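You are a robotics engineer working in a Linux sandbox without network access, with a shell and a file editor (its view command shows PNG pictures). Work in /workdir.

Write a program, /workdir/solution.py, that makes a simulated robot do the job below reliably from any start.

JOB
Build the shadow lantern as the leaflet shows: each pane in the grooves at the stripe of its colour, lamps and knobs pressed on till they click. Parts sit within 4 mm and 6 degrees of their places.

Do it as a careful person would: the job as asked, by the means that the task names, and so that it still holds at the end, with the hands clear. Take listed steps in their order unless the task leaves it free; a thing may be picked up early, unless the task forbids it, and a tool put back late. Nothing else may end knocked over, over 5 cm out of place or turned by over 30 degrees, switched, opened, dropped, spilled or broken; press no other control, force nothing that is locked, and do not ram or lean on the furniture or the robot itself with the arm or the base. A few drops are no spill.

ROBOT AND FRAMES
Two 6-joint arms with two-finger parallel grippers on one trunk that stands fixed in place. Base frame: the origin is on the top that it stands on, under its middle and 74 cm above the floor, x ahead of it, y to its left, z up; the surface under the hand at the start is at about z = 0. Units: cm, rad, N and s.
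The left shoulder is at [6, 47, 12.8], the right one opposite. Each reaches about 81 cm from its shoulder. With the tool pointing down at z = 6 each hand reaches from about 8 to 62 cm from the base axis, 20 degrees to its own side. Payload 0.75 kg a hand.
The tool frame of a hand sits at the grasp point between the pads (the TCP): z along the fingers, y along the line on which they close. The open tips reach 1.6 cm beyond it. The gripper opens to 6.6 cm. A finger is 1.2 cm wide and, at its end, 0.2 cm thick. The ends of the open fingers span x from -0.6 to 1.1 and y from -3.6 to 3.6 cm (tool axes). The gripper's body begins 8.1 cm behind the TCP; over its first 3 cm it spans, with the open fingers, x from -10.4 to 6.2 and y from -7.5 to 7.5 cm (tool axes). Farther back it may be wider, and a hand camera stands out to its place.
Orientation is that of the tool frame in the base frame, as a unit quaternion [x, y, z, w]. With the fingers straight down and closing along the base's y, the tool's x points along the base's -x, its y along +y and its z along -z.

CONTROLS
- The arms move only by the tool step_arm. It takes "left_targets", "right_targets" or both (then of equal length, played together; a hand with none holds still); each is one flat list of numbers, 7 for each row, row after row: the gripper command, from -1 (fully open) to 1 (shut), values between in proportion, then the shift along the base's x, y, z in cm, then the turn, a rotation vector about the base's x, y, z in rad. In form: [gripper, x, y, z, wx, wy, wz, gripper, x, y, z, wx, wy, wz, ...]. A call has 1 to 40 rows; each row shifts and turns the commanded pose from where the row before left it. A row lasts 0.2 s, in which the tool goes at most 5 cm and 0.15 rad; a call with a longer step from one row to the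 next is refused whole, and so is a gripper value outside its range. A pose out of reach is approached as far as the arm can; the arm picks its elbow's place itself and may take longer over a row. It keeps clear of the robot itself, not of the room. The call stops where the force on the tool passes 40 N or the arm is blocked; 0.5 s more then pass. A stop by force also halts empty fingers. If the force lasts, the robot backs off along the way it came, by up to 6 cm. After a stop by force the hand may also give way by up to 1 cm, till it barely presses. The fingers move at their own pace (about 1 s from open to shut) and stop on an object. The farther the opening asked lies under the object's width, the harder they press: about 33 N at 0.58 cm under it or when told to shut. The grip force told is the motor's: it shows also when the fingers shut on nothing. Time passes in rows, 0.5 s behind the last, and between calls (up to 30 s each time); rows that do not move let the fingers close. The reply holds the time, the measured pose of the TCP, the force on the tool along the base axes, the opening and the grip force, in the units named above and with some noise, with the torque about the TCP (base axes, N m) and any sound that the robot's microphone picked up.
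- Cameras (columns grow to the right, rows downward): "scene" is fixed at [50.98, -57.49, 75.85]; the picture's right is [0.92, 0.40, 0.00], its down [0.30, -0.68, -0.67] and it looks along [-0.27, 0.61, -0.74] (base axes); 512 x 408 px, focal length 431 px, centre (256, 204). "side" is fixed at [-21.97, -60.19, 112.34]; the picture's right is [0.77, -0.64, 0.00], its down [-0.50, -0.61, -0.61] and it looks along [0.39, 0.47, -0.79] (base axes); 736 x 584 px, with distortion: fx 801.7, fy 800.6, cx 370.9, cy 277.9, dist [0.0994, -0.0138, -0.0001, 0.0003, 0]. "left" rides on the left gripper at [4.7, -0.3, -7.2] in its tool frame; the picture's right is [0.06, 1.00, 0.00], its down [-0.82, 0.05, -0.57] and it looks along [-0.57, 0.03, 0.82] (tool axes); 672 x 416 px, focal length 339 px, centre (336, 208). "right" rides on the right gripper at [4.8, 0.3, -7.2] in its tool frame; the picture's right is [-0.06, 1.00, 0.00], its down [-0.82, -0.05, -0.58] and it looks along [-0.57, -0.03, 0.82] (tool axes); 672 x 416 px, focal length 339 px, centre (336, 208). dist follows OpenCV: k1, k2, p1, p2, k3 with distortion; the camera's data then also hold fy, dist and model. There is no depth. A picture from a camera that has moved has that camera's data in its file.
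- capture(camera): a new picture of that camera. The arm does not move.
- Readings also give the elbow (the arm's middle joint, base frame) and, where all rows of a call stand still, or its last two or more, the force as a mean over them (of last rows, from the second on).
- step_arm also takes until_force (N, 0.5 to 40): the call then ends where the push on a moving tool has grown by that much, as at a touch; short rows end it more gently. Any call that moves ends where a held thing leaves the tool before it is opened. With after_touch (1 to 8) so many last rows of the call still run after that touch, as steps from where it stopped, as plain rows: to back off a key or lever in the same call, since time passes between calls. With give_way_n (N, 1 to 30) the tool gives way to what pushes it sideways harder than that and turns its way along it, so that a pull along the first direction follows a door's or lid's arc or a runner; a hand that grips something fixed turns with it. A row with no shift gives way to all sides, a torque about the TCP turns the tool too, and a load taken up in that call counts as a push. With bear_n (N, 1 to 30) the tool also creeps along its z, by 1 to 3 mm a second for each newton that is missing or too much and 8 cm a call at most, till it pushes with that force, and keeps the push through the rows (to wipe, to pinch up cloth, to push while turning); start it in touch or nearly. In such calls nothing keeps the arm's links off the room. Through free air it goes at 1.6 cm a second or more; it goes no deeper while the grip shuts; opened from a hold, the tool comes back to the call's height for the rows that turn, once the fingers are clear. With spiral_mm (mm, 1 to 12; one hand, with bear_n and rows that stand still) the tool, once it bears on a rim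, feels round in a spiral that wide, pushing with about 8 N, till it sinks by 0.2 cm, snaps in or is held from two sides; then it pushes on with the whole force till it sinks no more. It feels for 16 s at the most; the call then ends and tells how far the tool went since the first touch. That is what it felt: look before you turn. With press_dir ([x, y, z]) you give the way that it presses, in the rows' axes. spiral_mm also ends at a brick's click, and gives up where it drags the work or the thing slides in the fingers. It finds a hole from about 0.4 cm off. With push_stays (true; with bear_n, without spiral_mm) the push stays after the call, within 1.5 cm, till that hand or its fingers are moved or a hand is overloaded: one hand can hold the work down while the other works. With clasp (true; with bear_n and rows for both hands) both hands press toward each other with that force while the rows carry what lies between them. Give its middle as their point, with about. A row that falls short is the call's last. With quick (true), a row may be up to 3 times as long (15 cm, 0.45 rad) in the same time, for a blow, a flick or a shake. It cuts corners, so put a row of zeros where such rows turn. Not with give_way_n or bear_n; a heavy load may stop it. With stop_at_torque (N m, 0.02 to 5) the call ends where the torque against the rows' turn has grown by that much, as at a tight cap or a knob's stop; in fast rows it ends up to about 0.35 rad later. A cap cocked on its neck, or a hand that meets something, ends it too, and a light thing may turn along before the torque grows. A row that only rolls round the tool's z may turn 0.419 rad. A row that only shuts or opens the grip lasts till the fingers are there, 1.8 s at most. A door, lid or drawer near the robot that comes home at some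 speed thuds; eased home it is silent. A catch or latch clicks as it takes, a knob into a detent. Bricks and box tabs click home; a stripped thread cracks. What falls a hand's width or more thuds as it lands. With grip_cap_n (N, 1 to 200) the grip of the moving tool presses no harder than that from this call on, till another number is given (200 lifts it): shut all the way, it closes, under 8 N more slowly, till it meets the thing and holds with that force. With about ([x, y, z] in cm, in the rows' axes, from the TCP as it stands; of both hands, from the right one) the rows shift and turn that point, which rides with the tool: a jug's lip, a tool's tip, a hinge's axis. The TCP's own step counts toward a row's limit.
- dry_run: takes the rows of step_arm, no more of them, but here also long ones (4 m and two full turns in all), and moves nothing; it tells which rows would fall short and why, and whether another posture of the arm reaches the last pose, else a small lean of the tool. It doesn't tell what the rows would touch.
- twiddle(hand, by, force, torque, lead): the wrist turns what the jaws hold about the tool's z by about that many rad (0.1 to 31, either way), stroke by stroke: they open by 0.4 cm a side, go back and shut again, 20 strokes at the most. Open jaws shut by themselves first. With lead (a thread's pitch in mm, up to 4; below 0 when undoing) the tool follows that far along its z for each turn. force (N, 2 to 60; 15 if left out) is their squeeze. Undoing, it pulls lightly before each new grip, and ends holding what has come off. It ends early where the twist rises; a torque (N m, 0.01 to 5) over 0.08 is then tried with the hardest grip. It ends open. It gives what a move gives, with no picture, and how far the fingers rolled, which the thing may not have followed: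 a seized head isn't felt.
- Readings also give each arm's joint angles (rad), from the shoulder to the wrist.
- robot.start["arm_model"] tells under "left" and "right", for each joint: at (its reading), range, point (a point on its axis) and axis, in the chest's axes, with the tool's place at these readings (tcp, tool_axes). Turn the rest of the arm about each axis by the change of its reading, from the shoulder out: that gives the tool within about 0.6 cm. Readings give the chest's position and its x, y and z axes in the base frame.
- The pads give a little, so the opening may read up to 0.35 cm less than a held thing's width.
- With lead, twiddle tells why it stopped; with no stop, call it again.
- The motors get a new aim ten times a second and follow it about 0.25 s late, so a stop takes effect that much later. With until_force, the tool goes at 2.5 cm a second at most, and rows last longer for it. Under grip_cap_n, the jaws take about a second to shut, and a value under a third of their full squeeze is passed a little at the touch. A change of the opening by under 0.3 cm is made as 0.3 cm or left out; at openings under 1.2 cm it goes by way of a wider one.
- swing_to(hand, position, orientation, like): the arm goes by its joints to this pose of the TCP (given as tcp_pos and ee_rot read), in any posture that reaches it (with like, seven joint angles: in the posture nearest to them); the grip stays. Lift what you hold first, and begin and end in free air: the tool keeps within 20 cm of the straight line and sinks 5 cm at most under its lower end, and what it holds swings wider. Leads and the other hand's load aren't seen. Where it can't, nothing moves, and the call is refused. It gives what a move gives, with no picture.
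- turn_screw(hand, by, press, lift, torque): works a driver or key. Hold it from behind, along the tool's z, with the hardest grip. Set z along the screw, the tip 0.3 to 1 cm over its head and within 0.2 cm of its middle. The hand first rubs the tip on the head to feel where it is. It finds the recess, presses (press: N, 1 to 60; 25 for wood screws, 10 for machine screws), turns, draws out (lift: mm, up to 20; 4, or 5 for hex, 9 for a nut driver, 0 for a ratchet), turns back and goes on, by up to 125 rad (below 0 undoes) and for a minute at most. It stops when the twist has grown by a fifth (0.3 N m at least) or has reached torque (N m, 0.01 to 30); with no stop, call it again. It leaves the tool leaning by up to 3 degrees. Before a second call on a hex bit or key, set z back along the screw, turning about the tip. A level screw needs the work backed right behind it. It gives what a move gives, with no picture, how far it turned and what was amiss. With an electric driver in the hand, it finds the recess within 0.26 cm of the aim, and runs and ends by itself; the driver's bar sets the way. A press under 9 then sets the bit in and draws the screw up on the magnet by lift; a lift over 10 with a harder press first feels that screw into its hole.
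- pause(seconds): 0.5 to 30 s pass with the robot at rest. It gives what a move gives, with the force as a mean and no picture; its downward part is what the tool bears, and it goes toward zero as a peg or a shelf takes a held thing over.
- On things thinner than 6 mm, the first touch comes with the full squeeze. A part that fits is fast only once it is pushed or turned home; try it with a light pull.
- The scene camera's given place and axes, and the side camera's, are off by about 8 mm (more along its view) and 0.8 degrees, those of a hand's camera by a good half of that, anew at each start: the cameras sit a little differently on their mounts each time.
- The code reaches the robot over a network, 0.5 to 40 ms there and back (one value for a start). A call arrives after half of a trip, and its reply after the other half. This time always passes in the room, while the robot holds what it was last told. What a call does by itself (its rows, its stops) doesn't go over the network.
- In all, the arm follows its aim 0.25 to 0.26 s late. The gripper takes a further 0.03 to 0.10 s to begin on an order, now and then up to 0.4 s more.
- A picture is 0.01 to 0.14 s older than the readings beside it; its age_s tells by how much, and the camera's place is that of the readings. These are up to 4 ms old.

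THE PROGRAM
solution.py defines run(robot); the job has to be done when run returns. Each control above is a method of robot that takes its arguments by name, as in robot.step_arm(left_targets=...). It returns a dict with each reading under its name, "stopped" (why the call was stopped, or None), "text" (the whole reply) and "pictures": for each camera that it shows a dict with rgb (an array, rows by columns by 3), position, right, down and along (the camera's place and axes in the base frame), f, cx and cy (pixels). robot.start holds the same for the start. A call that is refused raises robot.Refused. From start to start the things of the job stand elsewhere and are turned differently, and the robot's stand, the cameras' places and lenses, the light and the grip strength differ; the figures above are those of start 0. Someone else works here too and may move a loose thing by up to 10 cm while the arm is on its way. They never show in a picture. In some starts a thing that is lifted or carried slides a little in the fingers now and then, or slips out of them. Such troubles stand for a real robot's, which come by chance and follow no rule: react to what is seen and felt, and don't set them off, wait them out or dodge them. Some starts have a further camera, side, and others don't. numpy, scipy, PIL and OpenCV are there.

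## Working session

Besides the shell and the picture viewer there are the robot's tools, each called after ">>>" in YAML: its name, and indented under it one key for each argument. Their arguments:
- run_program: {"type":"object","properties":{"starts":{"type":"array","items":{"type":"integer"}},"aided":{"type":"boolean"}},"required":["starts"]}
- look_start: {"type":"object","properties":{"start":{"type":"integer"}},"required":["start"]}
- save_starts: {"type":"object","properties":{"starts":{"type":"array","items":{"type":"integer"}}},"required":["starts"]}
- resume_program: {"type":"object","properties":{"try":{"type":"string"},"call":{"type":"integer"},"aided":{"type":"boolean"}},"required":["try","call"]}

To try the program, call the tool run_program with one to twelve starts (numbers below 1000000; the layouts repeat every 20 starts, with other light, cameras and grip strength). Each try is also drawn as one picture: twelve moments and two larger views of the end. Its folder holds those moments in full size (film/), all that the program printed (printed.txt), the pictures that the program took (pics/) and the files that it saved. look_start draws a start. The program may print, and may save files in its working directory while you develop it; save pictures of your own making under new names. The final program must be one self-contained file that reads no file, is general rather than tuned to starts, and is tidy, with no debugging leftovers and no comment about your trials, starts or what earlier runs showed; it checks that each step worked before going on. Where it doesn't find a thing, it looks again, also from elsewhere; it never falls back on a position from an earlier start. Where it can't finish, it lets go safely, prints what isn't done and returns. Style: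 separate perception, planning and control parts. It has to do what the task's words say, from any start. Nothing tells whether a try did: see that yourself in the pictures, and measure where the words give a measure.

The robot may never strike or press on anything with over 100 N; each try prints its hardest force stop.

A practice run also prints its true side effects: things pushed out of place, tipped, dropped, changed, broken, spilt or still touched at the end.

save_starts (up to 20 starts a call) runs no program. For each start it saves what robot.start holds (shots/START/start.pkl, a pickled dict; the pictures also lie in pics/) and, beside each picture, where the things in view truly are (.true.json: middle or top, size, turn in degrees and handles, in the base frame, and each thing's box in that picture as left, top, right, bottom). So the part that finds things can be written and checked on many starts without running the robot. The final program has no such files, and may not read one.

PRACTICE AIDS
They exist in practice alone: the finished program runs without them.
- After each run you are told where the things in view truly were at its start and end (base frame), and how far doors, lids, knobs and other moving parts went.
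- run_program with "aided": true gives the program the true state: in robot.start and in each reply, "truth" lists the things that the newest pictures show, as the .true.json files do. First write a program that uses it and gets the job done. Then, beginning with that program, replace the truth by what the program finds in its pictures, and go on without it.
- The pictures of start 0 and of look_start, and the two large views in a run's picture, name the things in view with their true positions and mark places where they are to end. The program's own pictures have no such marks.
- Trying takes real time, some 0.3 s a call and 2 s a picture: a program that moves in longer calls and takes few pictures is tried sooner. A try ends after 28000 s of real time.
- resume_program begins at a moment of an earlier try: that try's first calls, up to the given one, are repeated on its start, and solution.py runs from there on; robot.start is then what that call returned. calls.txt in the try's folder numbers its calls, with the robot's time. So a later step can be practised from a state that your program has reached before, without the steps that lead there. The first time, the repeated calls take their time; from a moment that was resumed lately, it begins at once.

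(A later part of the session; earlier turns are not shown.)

```bash
cd /workdir; cat src/d_fitting.py src/e_kit.py
```

```text
# ======================================================================================
# Perception 3: one joint belief about all poses, corrected by the edges in pictures
# ======================================================================================

class Pose:
    """A link in a chain of rigid transforms."""

    def __init__(self, T):
        self.T = self.mean = T


def composed(chain):
    T = np.eye(4)
    for pose in chain:
        T = T @ pose.T
    return T


def spread(shift, rise, lean, turn):
    """Standard deviations for a pose whose z is upright: cm, cm, degrees, degrees."""
    return np.array([shift, shift, rise, lean * DEG, lean * DEG, turn * DEG])


class Belief:
    """The uncertain poses, with the joint covariance of their twists."""

    def __init__(self):
        self.poses, self.cov = [], np.zeros((0, 0))

    def _span(self, pose):
        return 6 * self.poses.index(pose) + np.arange(6)

    def add(self, T, deviations):
        self.poses.append(Pose(T))
        self.cov = np.pad(self.cov, (0, 6))
        self.loosen(self.poses[-1], deviations)
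        return self.poses[-1]

    def drop(self, pose):
        if pose in self.poses:
            span = self._span(pose)
            self.cov = np.delete(np.delete(self.cov, span, 0), span, 1)
            self.poses.remove(pose)

    def loosen(self, pose, deviations):
        span = self._span(pose)
        self.cov[span, span] += np.square(deviations)

    def sensitivity(self, viewer, chain):
        """How a chain's end moves against a viewer's, in its own axes, with all the twists."""
        result = np.zeros((6, len(self.cov)))
        from_world = inverse(composed(chain))
        for poses, sign in ((chain, 1), (viewer, -1)):
            T = from_world
            for pose in poses:
                T = T @ pose.T
                if pose in self.poses:
                    result[:, self._span(pose)] += sign * adjoint(T)
        return result

    def try_out(self, twists):
        for pose, twist in zip(self.poses, np.reshape(twists, (-1, 6))):
            pose.T = nudged(pose.mean, twist)

    def revert(self):
        for pose in self.poses:
            pose.T = pose.mean

    def accept(self, fit):
        self.try_out(fit.twists)
        self.cov = self.informed(fit.information)
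        for pose in self.poses:
            pose.mean = pose.T

    def informed(self, information):
        cov = np.linalg.solve(np.eye(len(self.cov)) + self.cov @ information, self.cov)
        return (cov + cov.T) / 2


class Item:
    """A shape at the end of a chain of poses. It is fitted, or it only hides others."""

    def __init__(self, shape, chain, fitted=True, margin=0.1, owner=None):
        self.shape, self.chain, self.fitted, self.margin, self.owner = shape, tuple(chain), fitted, margin, owner

    @property
    def T(self):
        return composed(self.chain)


class Shot:
    """A picture, the chain of poses that leads to its camera, and the items it may show."""

    def __init__(self, picture, chain, items=()):
        self.rgb = None
        if "rgb" in picture:
            self.rgb = np.asarray(picture["rgb"], np.float32)
            self.log = np.log(cv2.GaussianBlur(self.rgb, (0, 0), 1.3) + 14)
        self.focal, self.centre = picture["f"], np.array([picture["cx"], picture["cy"]]) - 0.5
        self.size = 2 * self.centre + 1
        self.chain, self.items = tuple(chain), list(items)
        self.freeze()

    def freeze(self):
        """Notes where the camera and the items are by the present poses."""
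        self.T = composed(self.chain)
        self.placed = {item: inverse(self.T) @ item.T for item in self.items}

    def pixels(self, seen):
        return seen[..., :2] / np.maximum(seen[..., 2:], 1e-3) * self.focal + self.centre

    def project(self, points):
        return self.pixels(apply(inverse(self.T), points))

    def inside(self, pixels, border=3):
        return ((pixels > border) & (pixels < self.size - 1 - border)).all(-1)

    def hidden(self, seen, owner=None):
        """Which of these points, in the camera's frame, lie behind some item."""
        result, ways = np.zeros(len(seen), bool), unit(seen)
        for item, T in self.placed.items():
            low, high = item.shape.hull.low.min(0), item.shape.hull.high.max(0)
            middle, bound = apply(T, (low + high) / 2), np.linalg.norm(high - low) / 2 + item.margin
            near = np.flatnonzero(~result & (middle @ middle - (ways @ middle) ** 2 < bound ** 2))
            rays, eye = seen[near] @ T[:3, :3], -T[:3, 3] @ T[:3, :3]
            for solid in item.shape.solids if len(near) else ():
                planes = solid.planes
                room = (-0.05 if item is owner else item.margin) - planes[:, 3] - planes[:, :3] @ eye
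                speed = rays @ planes[:, :3].T + 1e-12
                when = room / speed
                enter = np.where(speed < 0, when, 0).max(1)
                result[near[enter < np.where(speed > 0, when, 1).min(1).clip(max=1)]] = True
        return result


def sample(image, points):
    points = np.asarray(points, np.float32)
    return cv2.remap(image, points[..., 0], points[..., 1], cv2.INTER_LINEAR, borderMode=cv2.BORDER_REPLICATE)


class Contour:
    """The visible edge points of one item in one shot, and where the picture has them."""

    BIAS = np.array([0.35, 0.15, 0.15])  # px, common to all points: across the edges, rightward, downward

    def __init__(self, shot, item, gap=3.5, framed=True):
        self.shot, self.item = shot, item
        T = shot.placed[item]
        rows, shown = item.shape.outline(inverse(T)[:3, 3])
        seen = apply(T, rows[:, :3])
        pixel = shot.pixels(seen)
        along, inward = (shot.pixels(seen + 0.01 * rows[:, k:k + 3] @ T[:3, :3].T) - pixel for k in (3, 6))
        length = np.linalg.norm(along, axis=1) * 100 * rows[:, 10]
        index = np.flatnonzero(shown & (seen[:, 2] > 2) & (shot.inside(pixel) | (not framed)))
        index = index[np.diff(np.cumsum(np.minimum(length[index], gap)) // gap, prepend=0) > 0]
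        self.index = index = index[~shot.hidden(seen[index], item)]
        self.points, self.kind = rows[index, :3], rows[index, 9].astype(int)
        self.pixel, self.along = pixel[index], unit(along[index])
        normal = self.along[:, ::-1] * (1, -1)
        self.normal = normal * np.sign((normal * inward[index]).sum(1, keepdims=True) + 1e-12)
        self.target, self.quality = self.pixel, np.zeros(len(index))

    def __len__(self):
        return len(self.index)

    def contrast(self, inner, outer):
        """How well the log colours on both sides suit each point's kind, from -1 to 1."""
        change, weights = inner - outer, CONTRASTS[self.kind]
        signed, loose = (change @ weights[:, :3, None])[..., 0], weights[:, 3] > 0
        signed[loose] = np.maximum(signed[loose], weights[loose, 3:] * np.linalg.norm(change[loose], axis=-1))
        return np.tanh(signed * 1.5)

    def support(self, at, span):
        """The contrast found with the points at these pixels, given as points x trials x 2."""
        normal = span * self.normal[:, None]
        return self.contrast(sample(self.shot.log, at + normal), sample(self.shot.log, at - normal))

    def match(self, reach):
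        """Finds the best edge across each point, within about reach pixels."""
        steps = np.arange(-np.ceil(reach) - 4, np.ceil(reach) + 5)
        across = self.pixel[:, None] + steps[:, None] * self.normal[:, None]
        colour = sum(sample(self.shot.rgb, across + k * self.along[:, None]) for k in (-1.5, -0.5, 0.5, 1.5)) / 4
        slope = np.linalg.norm(colour[:, 2:] - colour[:, :-2], axis=2) / 2
        before, peak, after = slope[:, :-2], slope[:, 1:-1], slope[:, 2:]
        log = np.log(colour + 14)
        quality = self.contrast(log[:, 3:-1] + log[:, 4:], log[:, 1:-3] + log[:, :-4]).clip(0)
        quality *= (peak >= before) & (peak > after)
        quality *= np.clip((peak - 2) / 5, 0, 1)
        place = steps[2:-2] + 0.5 * (before - after) / np.minimum(before - 2 * peak + after, -1e-6)
        best = (quality * np.sqrt(peak) * np.exp(-np.minimum((place / reach) ** 2, 30))).argmax(1)
        rows = np.arange(len(best))
        self.quality = quality[rows, best]
        self.target = self.pixel + (place[rows, best] * (self.quality > 0))[:, None] * self.normal

    def flow(self):
        """The derivatives of the points' pixels by the item's twist."""
        T = self.shot.placed[self.item]
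        seen = apply(T, self.points)
        lens = np.zeros((len(seen), 2, 3))
        lens[:, 0, 0] = lens[:, 1, 1] = 1
        lens[:, :, 2] = -seen[:, :2] / seen[:, 2:]
        lens = lens @ T[:3, :3] * (self.shot.focal / seen[:, 2, None, None])
        return np.concatenate([lens, np.cross(self.points[:, None], lens)], 2)

    def misses(self):
        return ((self.target - self.shot.pixels(apply(self.shot.placed[self.item], self.points))) * self.normal).sum(1)

    def evidence(self, weight):
        """The information on the item's twist and the pull on it, less what a bias would explain."""
        slope = np.c_[np.einsum("nj,njk->nk", self.normal, self.flow()), np.ones(len(self)), self.normal]
        both = slope.T @ (weight[:, None] * np.c_[slope, self.misses()])
        both = both[:6] - both[:6, 6:9] @ np.linalg.solve(both[6:, 6:9] + np.diag(self.BIAS ** -2), both[6:])
        return both[:, :6], both[:, 9]

    def hits(self):
        """For each point, how surely the picture has its edge where the fit puts it."""
        return np.minimum(self.quality * 2, 1) * (np.abs(self.misses()) < 1.4)


def contours_of(shots, gap=3.5):
    for shot in shots:
        shot.freeze()
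    found = [Contour(shot, item, gap) for shot in shots for item in shot.items if item.fitted]
    return [contour for contour in found if len(contour) > 3]


class Fit:
    """Finds the twists that lay the items' edges on those in the shots; the belief stays as it is."""

    def __init__(self, belief, shots, reaches=(6, 3.5, 2, 1.5), twists=None):
        self.twists = np.zeros(len(belief.cov)) if twists is None else twists
        belief.try_out(self.twists)
        for reach in reaches:
            self.contours = contours_of(shots)
            links = [belief.sensitivity(c.shot.chain, c.item.chain) for c in self.contours]
            for contour in self.contours:
                contour.match(reach)
            for scale in (reach, reach / 2, max(reach / 3, 0.6)):
                self._step(belief, links, scale)
                for shot in shots:
                    shot.freeze()
        self.hits = [contour.hits() for contour in self.contours]
        self.score = sum(hits.sum() for hits in self.hits) - self.strain
        belief.revert()

    def _step(self, belief, links, scale):
        count = len(self.twists)
        self.information, pull = np.zeros((count, count)), np.zeros(count)
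        for contour, link in zip(self.contours, links):
            weight = contour.quality / (1 + (contour.misses() / scale) ** 2) ** 1.5 / max(scale, 0.8) ** 2
            information, push = contour.evidence(weight)
            self.information += link.T @ information @ link
            pull += link.T @ push
        force = np.linalg.solve(np.eye(count) + self.information @ belief.cov, pull + self.information @ self.twists)
        self.twists = belief.cov @ force
        self.strain = force @ self.twists
        belief.try_out(self.twists)

    def share(self, *owners):
        """The share of these owners' visible edge points that were found, and their count."""
        hits = np.concatenate([[]] + [h for c, h in zip(self.contours, self.hits) if c.item.owner in owners])
        return (hits.mean() if len(hits) else 0.0), len(hits)


def search(belief, shots):
    """Like Fit, but first sweeps the poses over all that the belief allows."""
    contours = contours_of(shots, gap=8)
    if not contours:
        return Fit(belief, shots, (1.5,))
    values, vectors = np.linalg.eigh(belief.cov)
    root = vectors * np.sqrt(values.clip(0))
    flows = [c.flow() @ (belief.sensitivity(c.shot.chain, c.item.chain) @ root) for c in contours]
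    across = np.concatenate([np.einsum("nj,njk->nk", c.normal, flow) for c, flow in zip(contours, flows)])
    _, sizes, ways = np.linalg.svd(across / np.sqrt(len(across)), full_matrices=False)
    sizes, ways = sizes[:4], ways[:4]
    pitch = 2.2
    while np.prod(2 * (3 * sizes // pitch) + 1) > 9000:
        pitch *= 1.1
    grid = [np.arange(-(3 * size // pitch), 3 * size // pitch + 1) * pitch / max(size, 1e-6) for size in sizes]
    trials = np.array(list(itertools.product(*grid)))
    trials = trials[np.linalg.norm(trials, axis=1) < 3.3]
    support = -0.5 * np.square(trials).sum(1)
    for contour, flow in zip(contours, flows):
        at = contour.pixel[:, None] + (flow @ ways.T @ trials.T).transpose(0, 2, 1)
        support += (contour.support(at, max(2, pitch * 0.7)) * contour.shot.inside(at, 0)).sum(0)
    fits = []
    while len(fits) < 3 and np.isfinite(support.max()):
        k = support.argmax()
        fits.append(Fit(belief, shots, (max(5, pitch * 1.5), 3), root @ (ways.T @ trials[k])))
        taken = np.linalg.norm((trials - trials[k]) * sizes, axis=1) < 2.2 * pitch
        support[taken | (support < 0.7 * support[k])] = -np.inf
    return Fit(belief, shots, (3, 2, 1.5), max(fits, key=lambda fit: fit.score).twists)


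def search_from(pose, twists, belief, shots):
    """Like search, but begun anew with one pose moved by each of these twists; the best beginning stays."""
    results = []
    for T in [nudged(pose.mean, twist) for twist in twists]:
        pose.T = pose.mean = T
        results.append((search(belief, shots), T))
    fit, pose.mean = max(results, key=lambda result: result[0].score)
    belief.revert()
    return fit


def search_with_jumps(jumps, belief, shots):
    """Like search, but where the shots speak for it, poses may have jumped: each by its deviations in jumps."""
    best = search(belief, shots)
    for pose, deviations in jumps.items():
        share, points = best.share(*[contour.item.owner for contour in best.contours if pose in contour.item.chain])
        needed, cov = 7 + 0.06 * points, belief.cov.copy()
        if (1 - share) * points < needed:
            continue
        belief.loosen(pose, deviations)
        jumped = search(belief, shots)
        print("      jump%s %.0f/%.0f" % ("!" * int(jumped.score > best.score + needed), jumped.score - best.score, needed), end="")  # DBG
        if jumped.score > best.score + needed:
            best = jumped
        else:
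            belief.cov = cov
    return best


def sweep(shots, shape, rest, period, area, pitch):
    """Where in the area a shape may be in its resting pose, by the shots' edges: (x, y, yaw), the best first."""
    reach = np.linalg.norm(apply(rest, shape.corners)[:, :2], axis=1).max()
    yaws = np.linspace(0, period, int(period * reach / pitch / 1.3) + 1, endpoint=False)
    tile = int(8 / pitch)
    xs, ys = (low + pitch * np.arange(-((low - high) // (pitch * tile)) * tile) for low, high in area)
    votes, counts = np.zeros((2, len(xs), len(ys), len(yaws)))
    for shot in shots:
        shot.freeze()
        rows, columns = np.mgrid[0:shot.size[1]:4, 0:shot.size[0]:4]
        rays = np.dstack([(np.dstack([columns, rows]) - shot.centre) / shot.focal, np.ones(rows.shape)])
        clear = ~shot.hidden(rays.reshape(-1, 3) * 14).reshape(rows.shape)
        clear = np.pad(clear[1:-1, 1:-1], 1).astype(np.float32)
        alone = copy.copy(shot)
        for i, j in itertools.product(range(0, len(xs), tile), range(0, len(ys), tile)):
            spots = np.array(list(itertools.product(xs[i:i + tile], ys[j:j + tile], [0])))
            middle = spots.mean(0)
            depth = apply(inverse(shot.T), middle)[2]
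            if not 8 < depth < 60 or not shot.inside(shot.project(middle), -(4 + reach / 2) * shot.focal / depth):
                continue
            shifts = ((spots - middle) @ shot.T[:3, :3]).astype(np.float32)
            for k, yaw in enumerate(yaws):
                item = Item(shape, [Pose(upright(*middle, yaw) @ rest)])
                alone.items = [item]
                alone.freeze()
                contour = Contour(alone, item, max(0.25, reach / 6) * shot.focal / depth, framed=False)
                if len(contour) < 4:
                    continue
                at = shot.pixels(apply(alone.placed[item], contour.points).astype(np.float32)[:, None] + shifts)
                shown = sample(clear, at / 4)
                support = contour.support(at, max(2.0, 0.7 * pitch * shot.focal / depth))
                votes[i:i + tile, j:j + tile, k] += (support * shown).mean(0).reshape(tile, tile)
                counts[i:i + tile, j:j + tile, k] += shown.mean(0).reshape(tile, tile)
    score = votes / (counts + 0.6) * np.outer(xs <= area[0][1], ys <= area[1][1])[..., None]
    for _ in range(12):
        i, j, k = np.unravel_index(score.argmax(), score.shape)
        if score[i, j, k] < 0.15:
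            return
        yield xs[i], ys[j], yaws[k], score[i, j, k]
        near = np.hypot(*np.meshgrid(xs - xs[i], ys - ys[j], indexing="ij")) < max(1.0, reach / 4)
        score[near[:, :, None] & (np.abs(wrapped(yaws - yaws[k], period or 1)) < 15 * DEG)] = 0


# ======================================================================================
# The kit: how each kind of part rests, is held and is seated
# ======================================================================================

TRAY = 0.4  # the height of the trays' floors


@dataclass(eq=False)
class Kind:
    name: str
    shape: Shape
    hand: str
    period: float        # the turn that leaves it the same; 0 for a round part
    rest: float          # the height of its foot as the kit comes
    lift: float = 0      # how far it must rise to come free
    width: float = 0     # between the pads
    pinches: tuple = ()  # (x, y, z, azimuth) of the points where it may be held
    tip: float = 0       # the height of the point that finds the seat
    entry: float = 0     # how far over its seat it first meets the rim
    clear: float = 0     # how far over its seat it may come in from the side
    perch: float = 1.1   # how far over the rim it is measured, clear of all that stands beside its way in
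    squeeze: float = 200
    soft: bool = False   # it gives in the grip
    press: float = 0     # the most that its click may take, in N
    host: object = None  # the kind of part that it is set on, if not the base
    span: float = 0      # from its axis to the points that must find the seat

    @property
    def opening(self):
        return min(OPEN, self.width + 1.6)

    @property
    def release(self):
        return min(OPEN, self.width + 1.0)

    @property
    def steady(self):
        """Whether it is wide enough to be set down again safely."""
        return self.width > 2

    @property
    def wide(self):
        return self.steady or self.span > 3

    @property
    def home(self):
        """How far over its seat it may seem to stop, before any pressing, and yet be in."""
        return 0.45 if self.press else 0.3

    @property
    def lying(self):
        """Its pose on the table when it has fallen over, about its middle."""
        return rigid(rot_y(np.pi / 2), (-self.shape.corners[:, 2].max() / 2, 0, self.width / 2))

    @property
    def lever(self):
        return abs(self.pinches[0][2] - self.tip) + self.span

    @property
    def grip_doubt(self):
        """How far it may sit from its planned place between the pads; a long part pivots more easily."""
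        return np.array([0.15, 0.04, 0.15, 0.008, 0.008 + 0.003 * self.lever, 0.008])

    @property
    def gauge(self):
        """Turns a twist of the part into errors in cm that matter at its seat."""
        sway = adjoint(rigid(None, -self.tip * UP))
        return np.diag([1, 1, 0.3, 1.0, 1.0, self.span]) @ sway


BASE = Kind("base", base_shape(), "right", np.pi, 0)
LAMP = Kind("lamp", lamp_shape(), "right", 0, TRAY, 2.0, 1.4, ((0, 0, 1.6, 0),), 0, 1.0, 2.6, press=45)
SPINDLE = Kind("spindle", spindle_shape(), "right", 0, 0.7, 3.2, 1.2, ((0, 0, 9.4, 0),), 0, 1.72, 6.2)
DRUM = Kind("drum", drum_shape(), "right", 0, TRAY, 2.0, 5.8, ((0, 0, 5.2, 0),), 6.4, 2.18, 9.6, squeeze=8, soft=True, host=SPINDLE)
WHEEL = Kind("vane wheel", wheel_shape(), "right", 0, 1.2, 2.0, 5.6, ((0, 0, 0.75, 0),), 0, 1.4, 3.0, squeeze=8, host=SPINDLE)
POST = Kind("post", post_shape(), "left", np.pi / 2, 0.7, 3.2, 1.76, ((0, 0, 11.2, 0), (0, 0, 11.9, 0)), 0, 1.71, 3.4, span=0.9)
PANE_PINCHES = tuple((0, y, 9.6, np.pi / 2) for y in (0, 1.5, -1.5))
RED_PANE = Kind("red pane", pane_shape(RED, BRIGHT), "right", np.pi, 0.7, 3.4, 0.3, PANE_PINCHES, 0, 10.9, 14.2, perch=2.9, span=4.3, host=POST)
YELLOW_PANE = replace(RED_PANE, name="yellow pane", shape=pane_shape(YELLOW, DARK))
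FRAME = Kind("top frame", frame_shape(), "left", np.pi / 2, 1.15, 2.5, 2.16,
             ((-4.98, 0, 0.5, np.pi / 2), (4.98, 0, 0.5, np.pi / 2)), 0, 2.03, 3.5, span=6.9, host=POST)
KNOB = Kind("knob", knob_shape(), "left", 0, TRAY, 3.5, 1.7, ((0, 0, 1.35, 0),), 0, 1.28, 2.7, press=45, host=POST)

# The leaflet's steps in their order: each lists kinds of parts with their seats on the base.
LEAFLET = [
    [(LAMP, upright(x, 0, 2.87)) for x in (1.76, -1.76)],
    [(SPINDLE, upright(z=0.68))],
    [(DRUM, upright(z=5.08))],
    [(WHEEL, upright(z=12.08))],
    [(POST, upright(x, y, 0.69)) for x, y in CORNERS],
    [((YELLOW_PANE, RED_PANE)[k % 2], upright(yaw=k * np.pi / 2) @ upright(CORNER, 0, 2.5)) for k in range(4)],
    [(FRAME, upright(z=13.47))],
    [(KNOB, upright(x, y, 14.22)) for x, y in CORNERS],
]


@dataclass(eq=False)
class Stand:
    """A wooden block that holds parts upright in a row of slots."""
    name: str
    shape: Shape
    hand: str
    period: float
    kinds: tuple
    slots: list
    filler: Shape  # what any of its parts looks like
    pinches = ()

    def filled(self):
        whole = Shape.joined([(self.shape, np.eye(4))] + [(self.filler, slot) for slot in self.slots])
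        return Kind(self.name, whole, self.hand, self.period, TRAY)


ROW = [upright(x, 0, 0.3) for x in (-7.5, -2.5, 2.5, 7.5)]
PANE_RACK = Stand("pane rack", block_shape(9, 5.4, 2.2), "right", np.pi, (RED_PANE, YELLOW_PANE), ROW, pane_shape(WARM, ANY))
POST_RACK = Stand("post rack", block_shape(9.77, 1.61, 2.0), "left", np.pi, (POST,), ROW, POST.shape)
SPINDLE_BLOCK = Stand("spindle block", block_shape(1.39, 1.39, 2.05), "right", np.pi / 2, (SPINDLE,), [upright(z=0.3)], SPINDLE.shape)
```

```bash
cd /workdir; cat src/f_arm.py src/g_scene.py
```

```text
# ======================================================================================
# Kinematics: the arm as its motors read it, and as it truly stands
# ======================================================================================

SHOULDERS = {"left": np.array([6, 47, 12.8]), "right": np.array([6, -47, 12.8])}
UPPER_ARM, LOWER_ARM, HAND = np.array([5.955, 0, 30]), 30.0, 19.97
# The swing stops short, so that the right arm can always fold back past the cabinet.
JOINT_LOW = np.array([-2.9, -1.7, 0.5, -2.0, 0.25, -2.9])
JOINT_HIGH = np.array([1.78, 1.17, 2.8, 2.0, 2.1, 2.9])
LEEWAY = 0.14  # how far a move may go past the range that plans keep to
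DOWN = np.diag([-1.0, 1.0, -1.0])
OPEN = 6.6
PAD_GIVE = 0.12  # how much narrower than a softly held thing the opening reads

# How far each link may truly lie from its nominal place, shoulder to tool: cm, then rad.
LINK_ERRORS = np.array([[0.4, 0.3, 0.12, 0.004, 0.01, 0.02], [0.1, 0.05, 0.05, 0.002, 0.02, 0.002],
                        [0.15, 0.05, 0.1, 0.002, 0.025, 0.002], [0.1, 0.05, 0.1, 0.002, 0.003, 0.05],
                        [0.03, 0.03, 0.03, 0.002, 0.035, 0.002], [0.03, 0.03, 0.03, 0.002, 0.002, 0.04],
                        [0.1, 0.05, 0.1, 0.004, 0.005, 0.002]])
WANDER = 0.15  # the share of these errors that is new after a travel of one radian
MOUNT_ERROR = np.array([0.4, 0.4, 0.6, 0.008, 0.008, 0.008])
MOUNT_DEPTHS = np.outer(np.linspace(-2.4, 2.4, 7), np.eye(6)[2])
READING_ERROR = np.array([0.02, 0.02, 0.02, 0.0006, 0.0006, 0.0006])
POSE_NOISE, JOINT_NOISE = np.repeat([0.01, 0.001], 3), 0.00055
MIRROR = {"left": np.array([-1, 1, 1, -1, 1, -1]), "right": np.ones(6)}


def links(hand, q):
    return [rigid(None, SHOULDERS[hand]), rigid(rot_z(q[0])), rigid(rot_y(q[1]), rot_y(q[1]) @ UPPER_ARM),
            rigid(rot_y(q[2]), rot_y(q[2]) @ UP * LOWER_ARM), rigid(rot_z(q[3])), rigid(rot_y(q[4])),
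            rigid(rot_z(q[5]), HAND * UP)]


def forward(hand, q):
    return np.linalg.multi_dot(links(hand, q))


def backward(hand, T):
    """The joint angles for a pose, with the elbow up; None where it is out of reach."""
    wrist = T[:3, 3] - HAND * T[:3, 2] - SHOULDERS[hand]
    upper, crook = np.linalg.norm(UPPER_ARM), np.arctan2(UPPER_ARM[0], UPPER_ARM[2])
    cosine = (wrist @ wrist - upper ** 2 - LOWER_ARM ** 2) / (2 * upper * LOWER_ARM)
    if abs(cosine) > 1:
        return None
    bend, swing = np.arccos(cosine), np.arctan2(wrist[1], wrist[0])
    pitch = (np.arctan2(np.hypot(*wrist[:2]), wrist[2]) - crook
             - np.arctan2(LOWER_ARM * np.sin(bend), upper + LOWER_ARM * cosine))
    M = (rot_z(swing) @ rot_y(pitch + bend + crook)).T @ T[:3, :3]
    return np.array([swing, pitch, bend + crook, np.arctan2(M[1, 2], M[0, 2]), np.arccos(np.clip(M[2, 2], -1, 1)),
                     np.arctan2(M[2, 1], -M[2, 0])])


def within_range(q, leeway=0.0):
    return (q > JOINT_LOW - leeway).all() and (q < JOINT_HIGH + leeway).all()


def jacobian(hand, q, point):
    """The motion of a point on the tool (3 rows) and the tool's turn (3 rows) with each joint."""
    frames = list(itertools.accumulate(links(hand, q), np.matmul))
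    axes = np.array([frame[:3, k] for frame, k in zip(frames, (2, 1, 1, 2, 1, 2))])
    return np.r_[np.cross(axes, point - np.array([frame[:3, 3] for frame in frames[:6]])).T, axes.T]


def read_pose(reply, hand):
    return rigid(Rotation.from_quat(reply[hand + "_ee_rot"]).as_matrix(), reply[hand + "_tcp_pos"])


def read_joints(reply, hand):
    """The joint angles that best suit both their own rounded readings and the tool's pose."""
    q = np.delete(reply[hand + "_joint angles"], 2) * MIRROR[hand]
    read, nominal = read_pose(reply, hand), forward(hand, q)
    miss = np.r_[read[:3, 3] - nominal[:3, 3], rotvec(read[:3, :3] @ nominal[:3, :3].T)] / POSE_NOISE
    slope = jacobian(hand, q, nominal[:3, 3]) / POSE_NOISE[:, None]
    return q + np.linalg.solve(slope.T @ slope + np.eye(6) / JOINT_NOISE ** 2, slope.T @ miss)


def camera_pose(picture):
    axes = np.array([picture["right"], picture["down"], picture["along"]]).T
    return rigid(Rotation.from_matrix(axes).as_matrix(), picture["position"])


def tool_turn(azimuth, tilt):
    """The fingers lean from straight down toward the azimuth, with the camera behind them."""
    return rot_z(azimuth) @ rot_y(-tilt) @ DOWN


class Arm:
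    """What is known of one arm: its readings, the errors of its links and its camera's mount."""

    def __init__(self, hand, belief, start):
        self.hand, self.belief = hand, belief
        self.errors = [belief.add(np.eye(4), deviations) for deviations in LINK_ERRORS]
        picture = start["pictures"][hand]
        self.lens = {key: picture[key] for key in ("f", "cx", "cy")}
        self.nominal_mount = inverse(read_pose(start, hand)) @ camera_pose(picture)
        self.mount = belief.add(self.nominal_mount, MOUNT_ERROR)
        self.jitters, self.noted, self.trail = [], None, []
        self.read(start)

    def read(self, reply):
        self.angles, self.q = reply[self.hand + "_joint angles"], read_joints(reply, self.hand)
        self.gap = reply[self.hand + "_finger_gap"]
        self.force = np.array(reply[self.hand + "_ft_force"])

    def chain(self, q=None):
        nominal = links(self.hand, self.q if q is None else q)
        return tuple(pose for link, error in zip(nominal, self.errors) for pose in (Pose(link), error))

    def stance(self):
        """The chain for the present readings, with their small error as an uncertain pose."""
        travel = np.abs(self.q - self.noted[0]).max() if self.noted else 0
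        if not self.noted or travel > 0.0025:
            for error, deviations in zip(self.errors, LINK_ERRORS):
                self.belief.loosen(error, WANDER * np.sqrt(travel) * deviations)
            self.jitters.append(self.belief.add(np.eye(4), READING_ERROR))
            if len(self.jitters) > 6:
                self.belief.drop(self.jitters.pop(0))
            self.noted = self.q, self.chain() + (self.jitters[-1],)
        return self.noted[1]

    def pose(self, q=None):
        return composed(self.chain(q))

    def joints_for(self, T, leeway=0.0):
        """The readings at which the tool truly has this pose; None where it cannot."""
        nominal = shifted(T, 2 * unit(SHOULDERS[self.hand] - T[:3, 3]))
        for _ in range(3):
            q = backward(self.hand, nominal)
            if q is None:
                return None
            nominal = T @ inverse(self.pose(q)) @ nominal
        q = backward(self.hand, nominal)
        return q if q is not None and within_range(q, leeway) else None

    def items(self, chain, own_view):
        fingers = [Item(shape, chain + (Pose(upright(y=side * self.gap / 2)),), False, 0.12, self)
                   for side, shape in FINGERS.items()]
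        return fingers if own_view else fingers + [Item(PALM, chain, False, 0.3), Item(FOREARM, chain[:8], False, 0.3)]


# ======================================================================================
# Perception 4: the scene, and finding things in it
# ======================================================================================

AREAS = {"base": ((10, 42), (-14, 10)), "right": ((7, 52), (-48, -6)), "left": ((7, 52), (-2, 44))}
STRIPES = np.array(list(itertools.product((-6.18, 6.18), np.linspace(-3, 3, 7), [DECK + 0.12])))
PANE_MARGINS = np.array(list(itertools.product((-0.26, 0.26), (-1.3, -0.7, 0, 0.7, 1.3), (8.4, 8.8, 9.2))))
SLIDE = np.array([0.3, 0.02, 0.4, 0.004, 0.06, 0.004])  # how far a part may slide between the pads
SHOVE = spread(0.5, 0.05, 0.3, 2.5)                     # how far a touch may move what stands free
SLIP = spread(0.4, 0.4, 2.5, 2.5)                       # how far a part may sit beside its slot or seat
SWINGS = np.outer(np.linspace(-0.8, 0.8, 9), np.eye(6)[4])
LEANS = np.array([np.r_[0, 0, 0, 0.18 * ring * heading(2 * np.pi * k / (5 * ring or 1))]
                  for ring in range(4) for k in range(5 * ring or 1)])
SEEN = 0.55  # the share of a thing's edges that must be found for it to count as seen


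def pooled(sightings):
    """Joins sightings, each a share of found edge points and their count, into one."""
    shares, counts = np.reshape(list(sightings), (-1, 2)).T
    return shares @ counts / max(counts.sum(), 1), counts.sum()


def convincing(sightings):
    share, points = pooled(sightings)
    return points >= 30 and share >= SEEN


def refuting(sightings):
    share, points = pooled(sightings)
    return points >= 60 and share < SEEN - 0.1


class Thing:
    """Something that stands on the table, sits on another thing or is held by an arm."""

    def __init__(self, kind):
        self.kind, self.parent, self.pose, self.offset = kind, None, None, None

    @property
    def held(self):
        return isinstance(self.parent, Arm)

    @property
    def mounted(self):
        return isinstance(self.parent, Thing) and self.parent.kind is BASE

    @property
    def seat(self):
        """The nearest place on the base that the leaflet gives for its kind."""
        seats = [seat[:3, 3] for step in LEAFLET for kind, seat in step if kind is self.kind]
        return min(seats, key=lambda seat: np.linalg.norm(seat - self.on_parent[:3, 3]))

    @property
    def sits_right(self):
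        return np.linalg.norm(self.on_parent[:3, 3] - self.seat) < 0.35 and lean_of(self.on_parent) < 5 * DEG

    def chain(self, stances=None):
        if self.held:
            above = stances[self.parent] if stances else self.parent.chain()
        else:
            above = self.parent.chain(stances) if self.parent else ()
        return above + (self.pose, self.offset)

    @property
    def T(self):
        return composed(self.chain())

    @property
    def shape(self):
        if self.held and self.kind.soft:
            return self.kind.shape.squashed((self.parent.gap + PAD_GIVE) / self.kind.width)
        return self.kind.shape

    @property
    def on_parent(self):
        return self.pose.T @ self.offset.T

    @property
    def middle(self):
        corners = self.kind.shape.corners
        return apply(self.T, (corners.min(0) + corners.max(0)) / 2)

    def hull(self):
        return self.kind.shape.hull.at(self.T)


class Scene:
    """All that is known of the arms and the things."""

    def __init__(self, robot):
        self.robot, self.belief = robot, Belief()
        self.arms = {hand: Arm(hand, self.belief, robot.start) for hand in SHOULDERS}
        self.things, self.base, self.surveyed, self.depth = [], None, False, 36

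    def other(self, arm):
        return next(other for other in self.arms.values() if other is not arm)

    def on(self, parent):
        return [thing for thing in self.things if thing.parent is parent]

    def put(self, thing, T, deviations, parent=None, offset=np.eye(4)):
        """Enters a thing at an uncertain pose on its parent, followed by a fixed offset."""
        self.belief.drop(thing.pose)
        thing.parent, thing.pose, thing.offset = parent, self.belief.add(T, deviations), Pose(offset)
        if thing not in self.things:
            self.things.append(thing)
        return thing

    def forget(self, thing):
        for child in self.on(thing):
            self.forget(child)
        self.belief.drop(thing.pose)
        self.things.remove(thing)

    def photograph(self, arm):
        picture = self.robot.capture(camera=arm.hand)["pictures"][arm.hand]
        arm.q = backward(arm.hand, camera_pose(picture) @ inverse(arm.nominal_mount))
        return self._shot(picture, arm, {each: each.stance() for each in self.arms.values()})

    def imagine(self, arm, q):
        """The shot, without a picture, that an arm would take in some posture."""
        other = self.other(arm)
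        return self._shot(arm.lens, arm, {arm: arm.chain(q), other: other.stance()})

    def _shot(self, picture, arm, stances):
        shot = Shot(picture, stances[arm] + (arm.mount,))
        shot.arm, shot.stances = arm, stances
        shot.bodies = [item for each, chain in stances.items() for item in each.items(chain, each is arm)]
        return shot

    def stage(self, shots, subjects):
        """Fills the shots with all that is known; the subjects (things, or an arm for its fingers) are fitted."""
        for shot in shots:
            shot.items = shot.bodies + [Item(t.shape, t.chain(shot.stances), owner=t) for t in self.things]
            for item in shot.items:
                item.fitted = item.owner in subjects

    def study(self, shots, subjects, method=Fit):
        """Corrects the belief by the subjects that are seen. Gives each one's share of found edges and their count."""
        subjects, found = list(subjects), {}
        while subjects:
            self.stage(shots, subjects)
            fit = method(self.belief, shots)
            found.update({subject: fit.share(subject) for subject in subjects})
            doubtful = [subject for subject in subjects if found[subject][1] and found[subject][0] < SEEN]
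            if not doubtful:
                self.belief.accept(fit)
                break
            subjects.remove(min(doubtful, key=found.get))
        return found

    def regain(self, part, shots):
        """Looks for a part that may have swung far round between the pads, or hangs askew over its seat."""
        T, cov = part.pose.T, self.belief.cov.copy()
        self.belief.loosen(part.pose, SLIDE if part.held else 1.5 * SLIP)
        self.stage(shots, [part])
        starts = SWINGS if part.held else [np.zeros(6), *LEANS + 0.7 * part.kind.entry * np.eye(6)[2]]
        fit = search_from(part.pose, starts, self.belief, shots)
        print("      regain", np.round(fit.share(part), 2), twist_between(T, part.pose.T))  # DBG
        if fit.share(part)[0] >= SEEN + 0.15:
            self.belief.accept(fit)
            return fit.share(part)
        part.pose.T = part.pose.mean = T
        self.belief.cov = cov
        return 0.0, 0

    def before_leaflet(self, area):
        """The part of an area that lies before the leaflet, whose pictures look much like the parts."""
        (near, far), across = area
        return (min(near, self.depth), min(far, self.depth + 1)), across

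    def vacant(self, hull, allowed=0.3):
        return all(hull.distance(thing.hull(), 1) > -allowed for thing in self.things)

    def find(self, kind, shots, area, count=1, slack=0.5, rest=None):
        """Looks for free things of a kind, as the kit comes or in another resting pose; enters the sure ones."""
        self.stage(shots, ())
        doubt = spread(slack, *((0.06, 0.3) if rest is None else (0.25, 3)), 4 * slack * bool(kind.period))
        rest, found = upright(z=kind.rest) if rest is None else rest, []
        pitch = 0.3 if np.ptp(kind.shape.corners, axis=0).max() < 4 else 0.45
        for x, y, yaw, _ in sweep(shots, kind.shape, rest, kind.period, area, pitch):
            if len(found) < count and self.vacant(kind.shape.hull.at(upright(x, y, 0, yaw) @ rest)):
                thing = self.put(Thing(kind), upright(x, y, 0, yaw), doubt, None, rest)
                share, points = self.study(shots, [thing], search)[thing]
                print("   ", kind.name, np.round([x, y], 1), round(_, 2), round(share, 2), points)  # DBG
                if share >= SEEN + 0.08 and points >= 25:
                    found.append(thing)
                else:
                    self.forget(thing)
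        return found

    def relocate(self, thing, shots, reach):
        """Looks near its last place for a thing that was moved or fell, with all that is on it; says if found."""
        family, level = [thing] + self.on(thing), upright(z=TRAY / 2)
        shape = Shape.joined([(thing.shape, np.eye(4))] + [(part.shape, part.on_parent) for part in family[1:]])
        ways = [(level, 2 * np.pi if family[1:] else thing.kind.period)]
        if thing.kind.pinches and thing.kind.width < shape.corners[:, 2].max():
            ways.append((level @ thing.kind.lying, 2 * np.pi))
        area = self.before_leaflet([(middle - reach, middle + reach) for middle in thing.middle[:2]])
        self.things = [other for other in self.things if other not in family]
        matches = []
        for rest, period in ways:
            for double in self.find(Kind(thing.kind.name, shape, thing.kind.hand, period, 0), shots, area, rest=rest):
                matches.append((self.study(shots, [double])[double][0], double.pose.T, rest))
                self.forget(double)
        self.things += family
        if matches:
            _, T, rest = max(matches, key=lambda match: match[0])
            self.put(thing, T, spread(0.3, 0.15, 1.5, 2), None, rest)
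            self.study(shots, family)
        return bool(matches)

    def find_stand(self, stand, shots, area):
        """Looks for a stand and enters it with the parts in its slots."""
        holder = next(iter(self.find(stand.filled(), shots, area)), None)
        if holder:
            holder.kind = stand
            self.depth = max(self.depth, *(thing.hull().high[:, 0].max() for thing in (holder, self.base)))
            parts = [self.put(Thing(stand.kinds[0]), slot, spread(0.06, 0.04, 1, 1), holder) for slot in stand.slots]
            if len(stand.kinds) > 1:
                parts.sort(key=lambda part: self.yellowness(part, PANE_MARGINS, shots))
                print("      ", [round(self.yellowness(part, PANE_MARGINS, shots), 2) for part in parts])  # DBG
                for part in parts[len(parts) // 2:]:
                    part.kind = stand.kinds[1]
            found = self.study(shots, parts)  # ALT self.study(shots, parts)
            print("      ", [(p.kind.name, np.round(v, 2)) for p, v in found.items()])  # DBG
        return holder

    def find_base(self, shots):
        """Looks for the base and makes sure that its yellow stripes lie along its x."""
        self.base = base = next(iter(self.find(BASE, shots, AREAS["base"], slack=1.0)), None)
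        if base: print("    stripes", self.yellowness(base, STRIPES, shots), self.yellowness(base, STRIPES[:, [1, 0, 2]], shots))  # DBG
        if base and self.yellowness(base, STRIPES, shots) < self.yellowness(base, STRIPES[:, [1, 0, 2]], shots):
            self.put(base, base.T @ upright(yaw=np.pi / 2), spread(1.0, 0.06, 0.3, 4))
            self.study(shots, [base])
        return base

    def yellowness(self, thing, points, shots):
        """How yellow rather than red a thing looks behind these points just off its surface."""
        self.stage(shots, ())
        values = []
        for shot in shots:
            shot.freeze()
            seen = apply(inverse(shot.T) @ thing.T, points)
            pixels = shot.pixels(seen)
            values += list((sample(shot.log, pixels[None])[0] @ (-1, 1, 0))[shot.inside(pixels) & ~shot.hidden(seen)])
        return np.median(values or [0])
```

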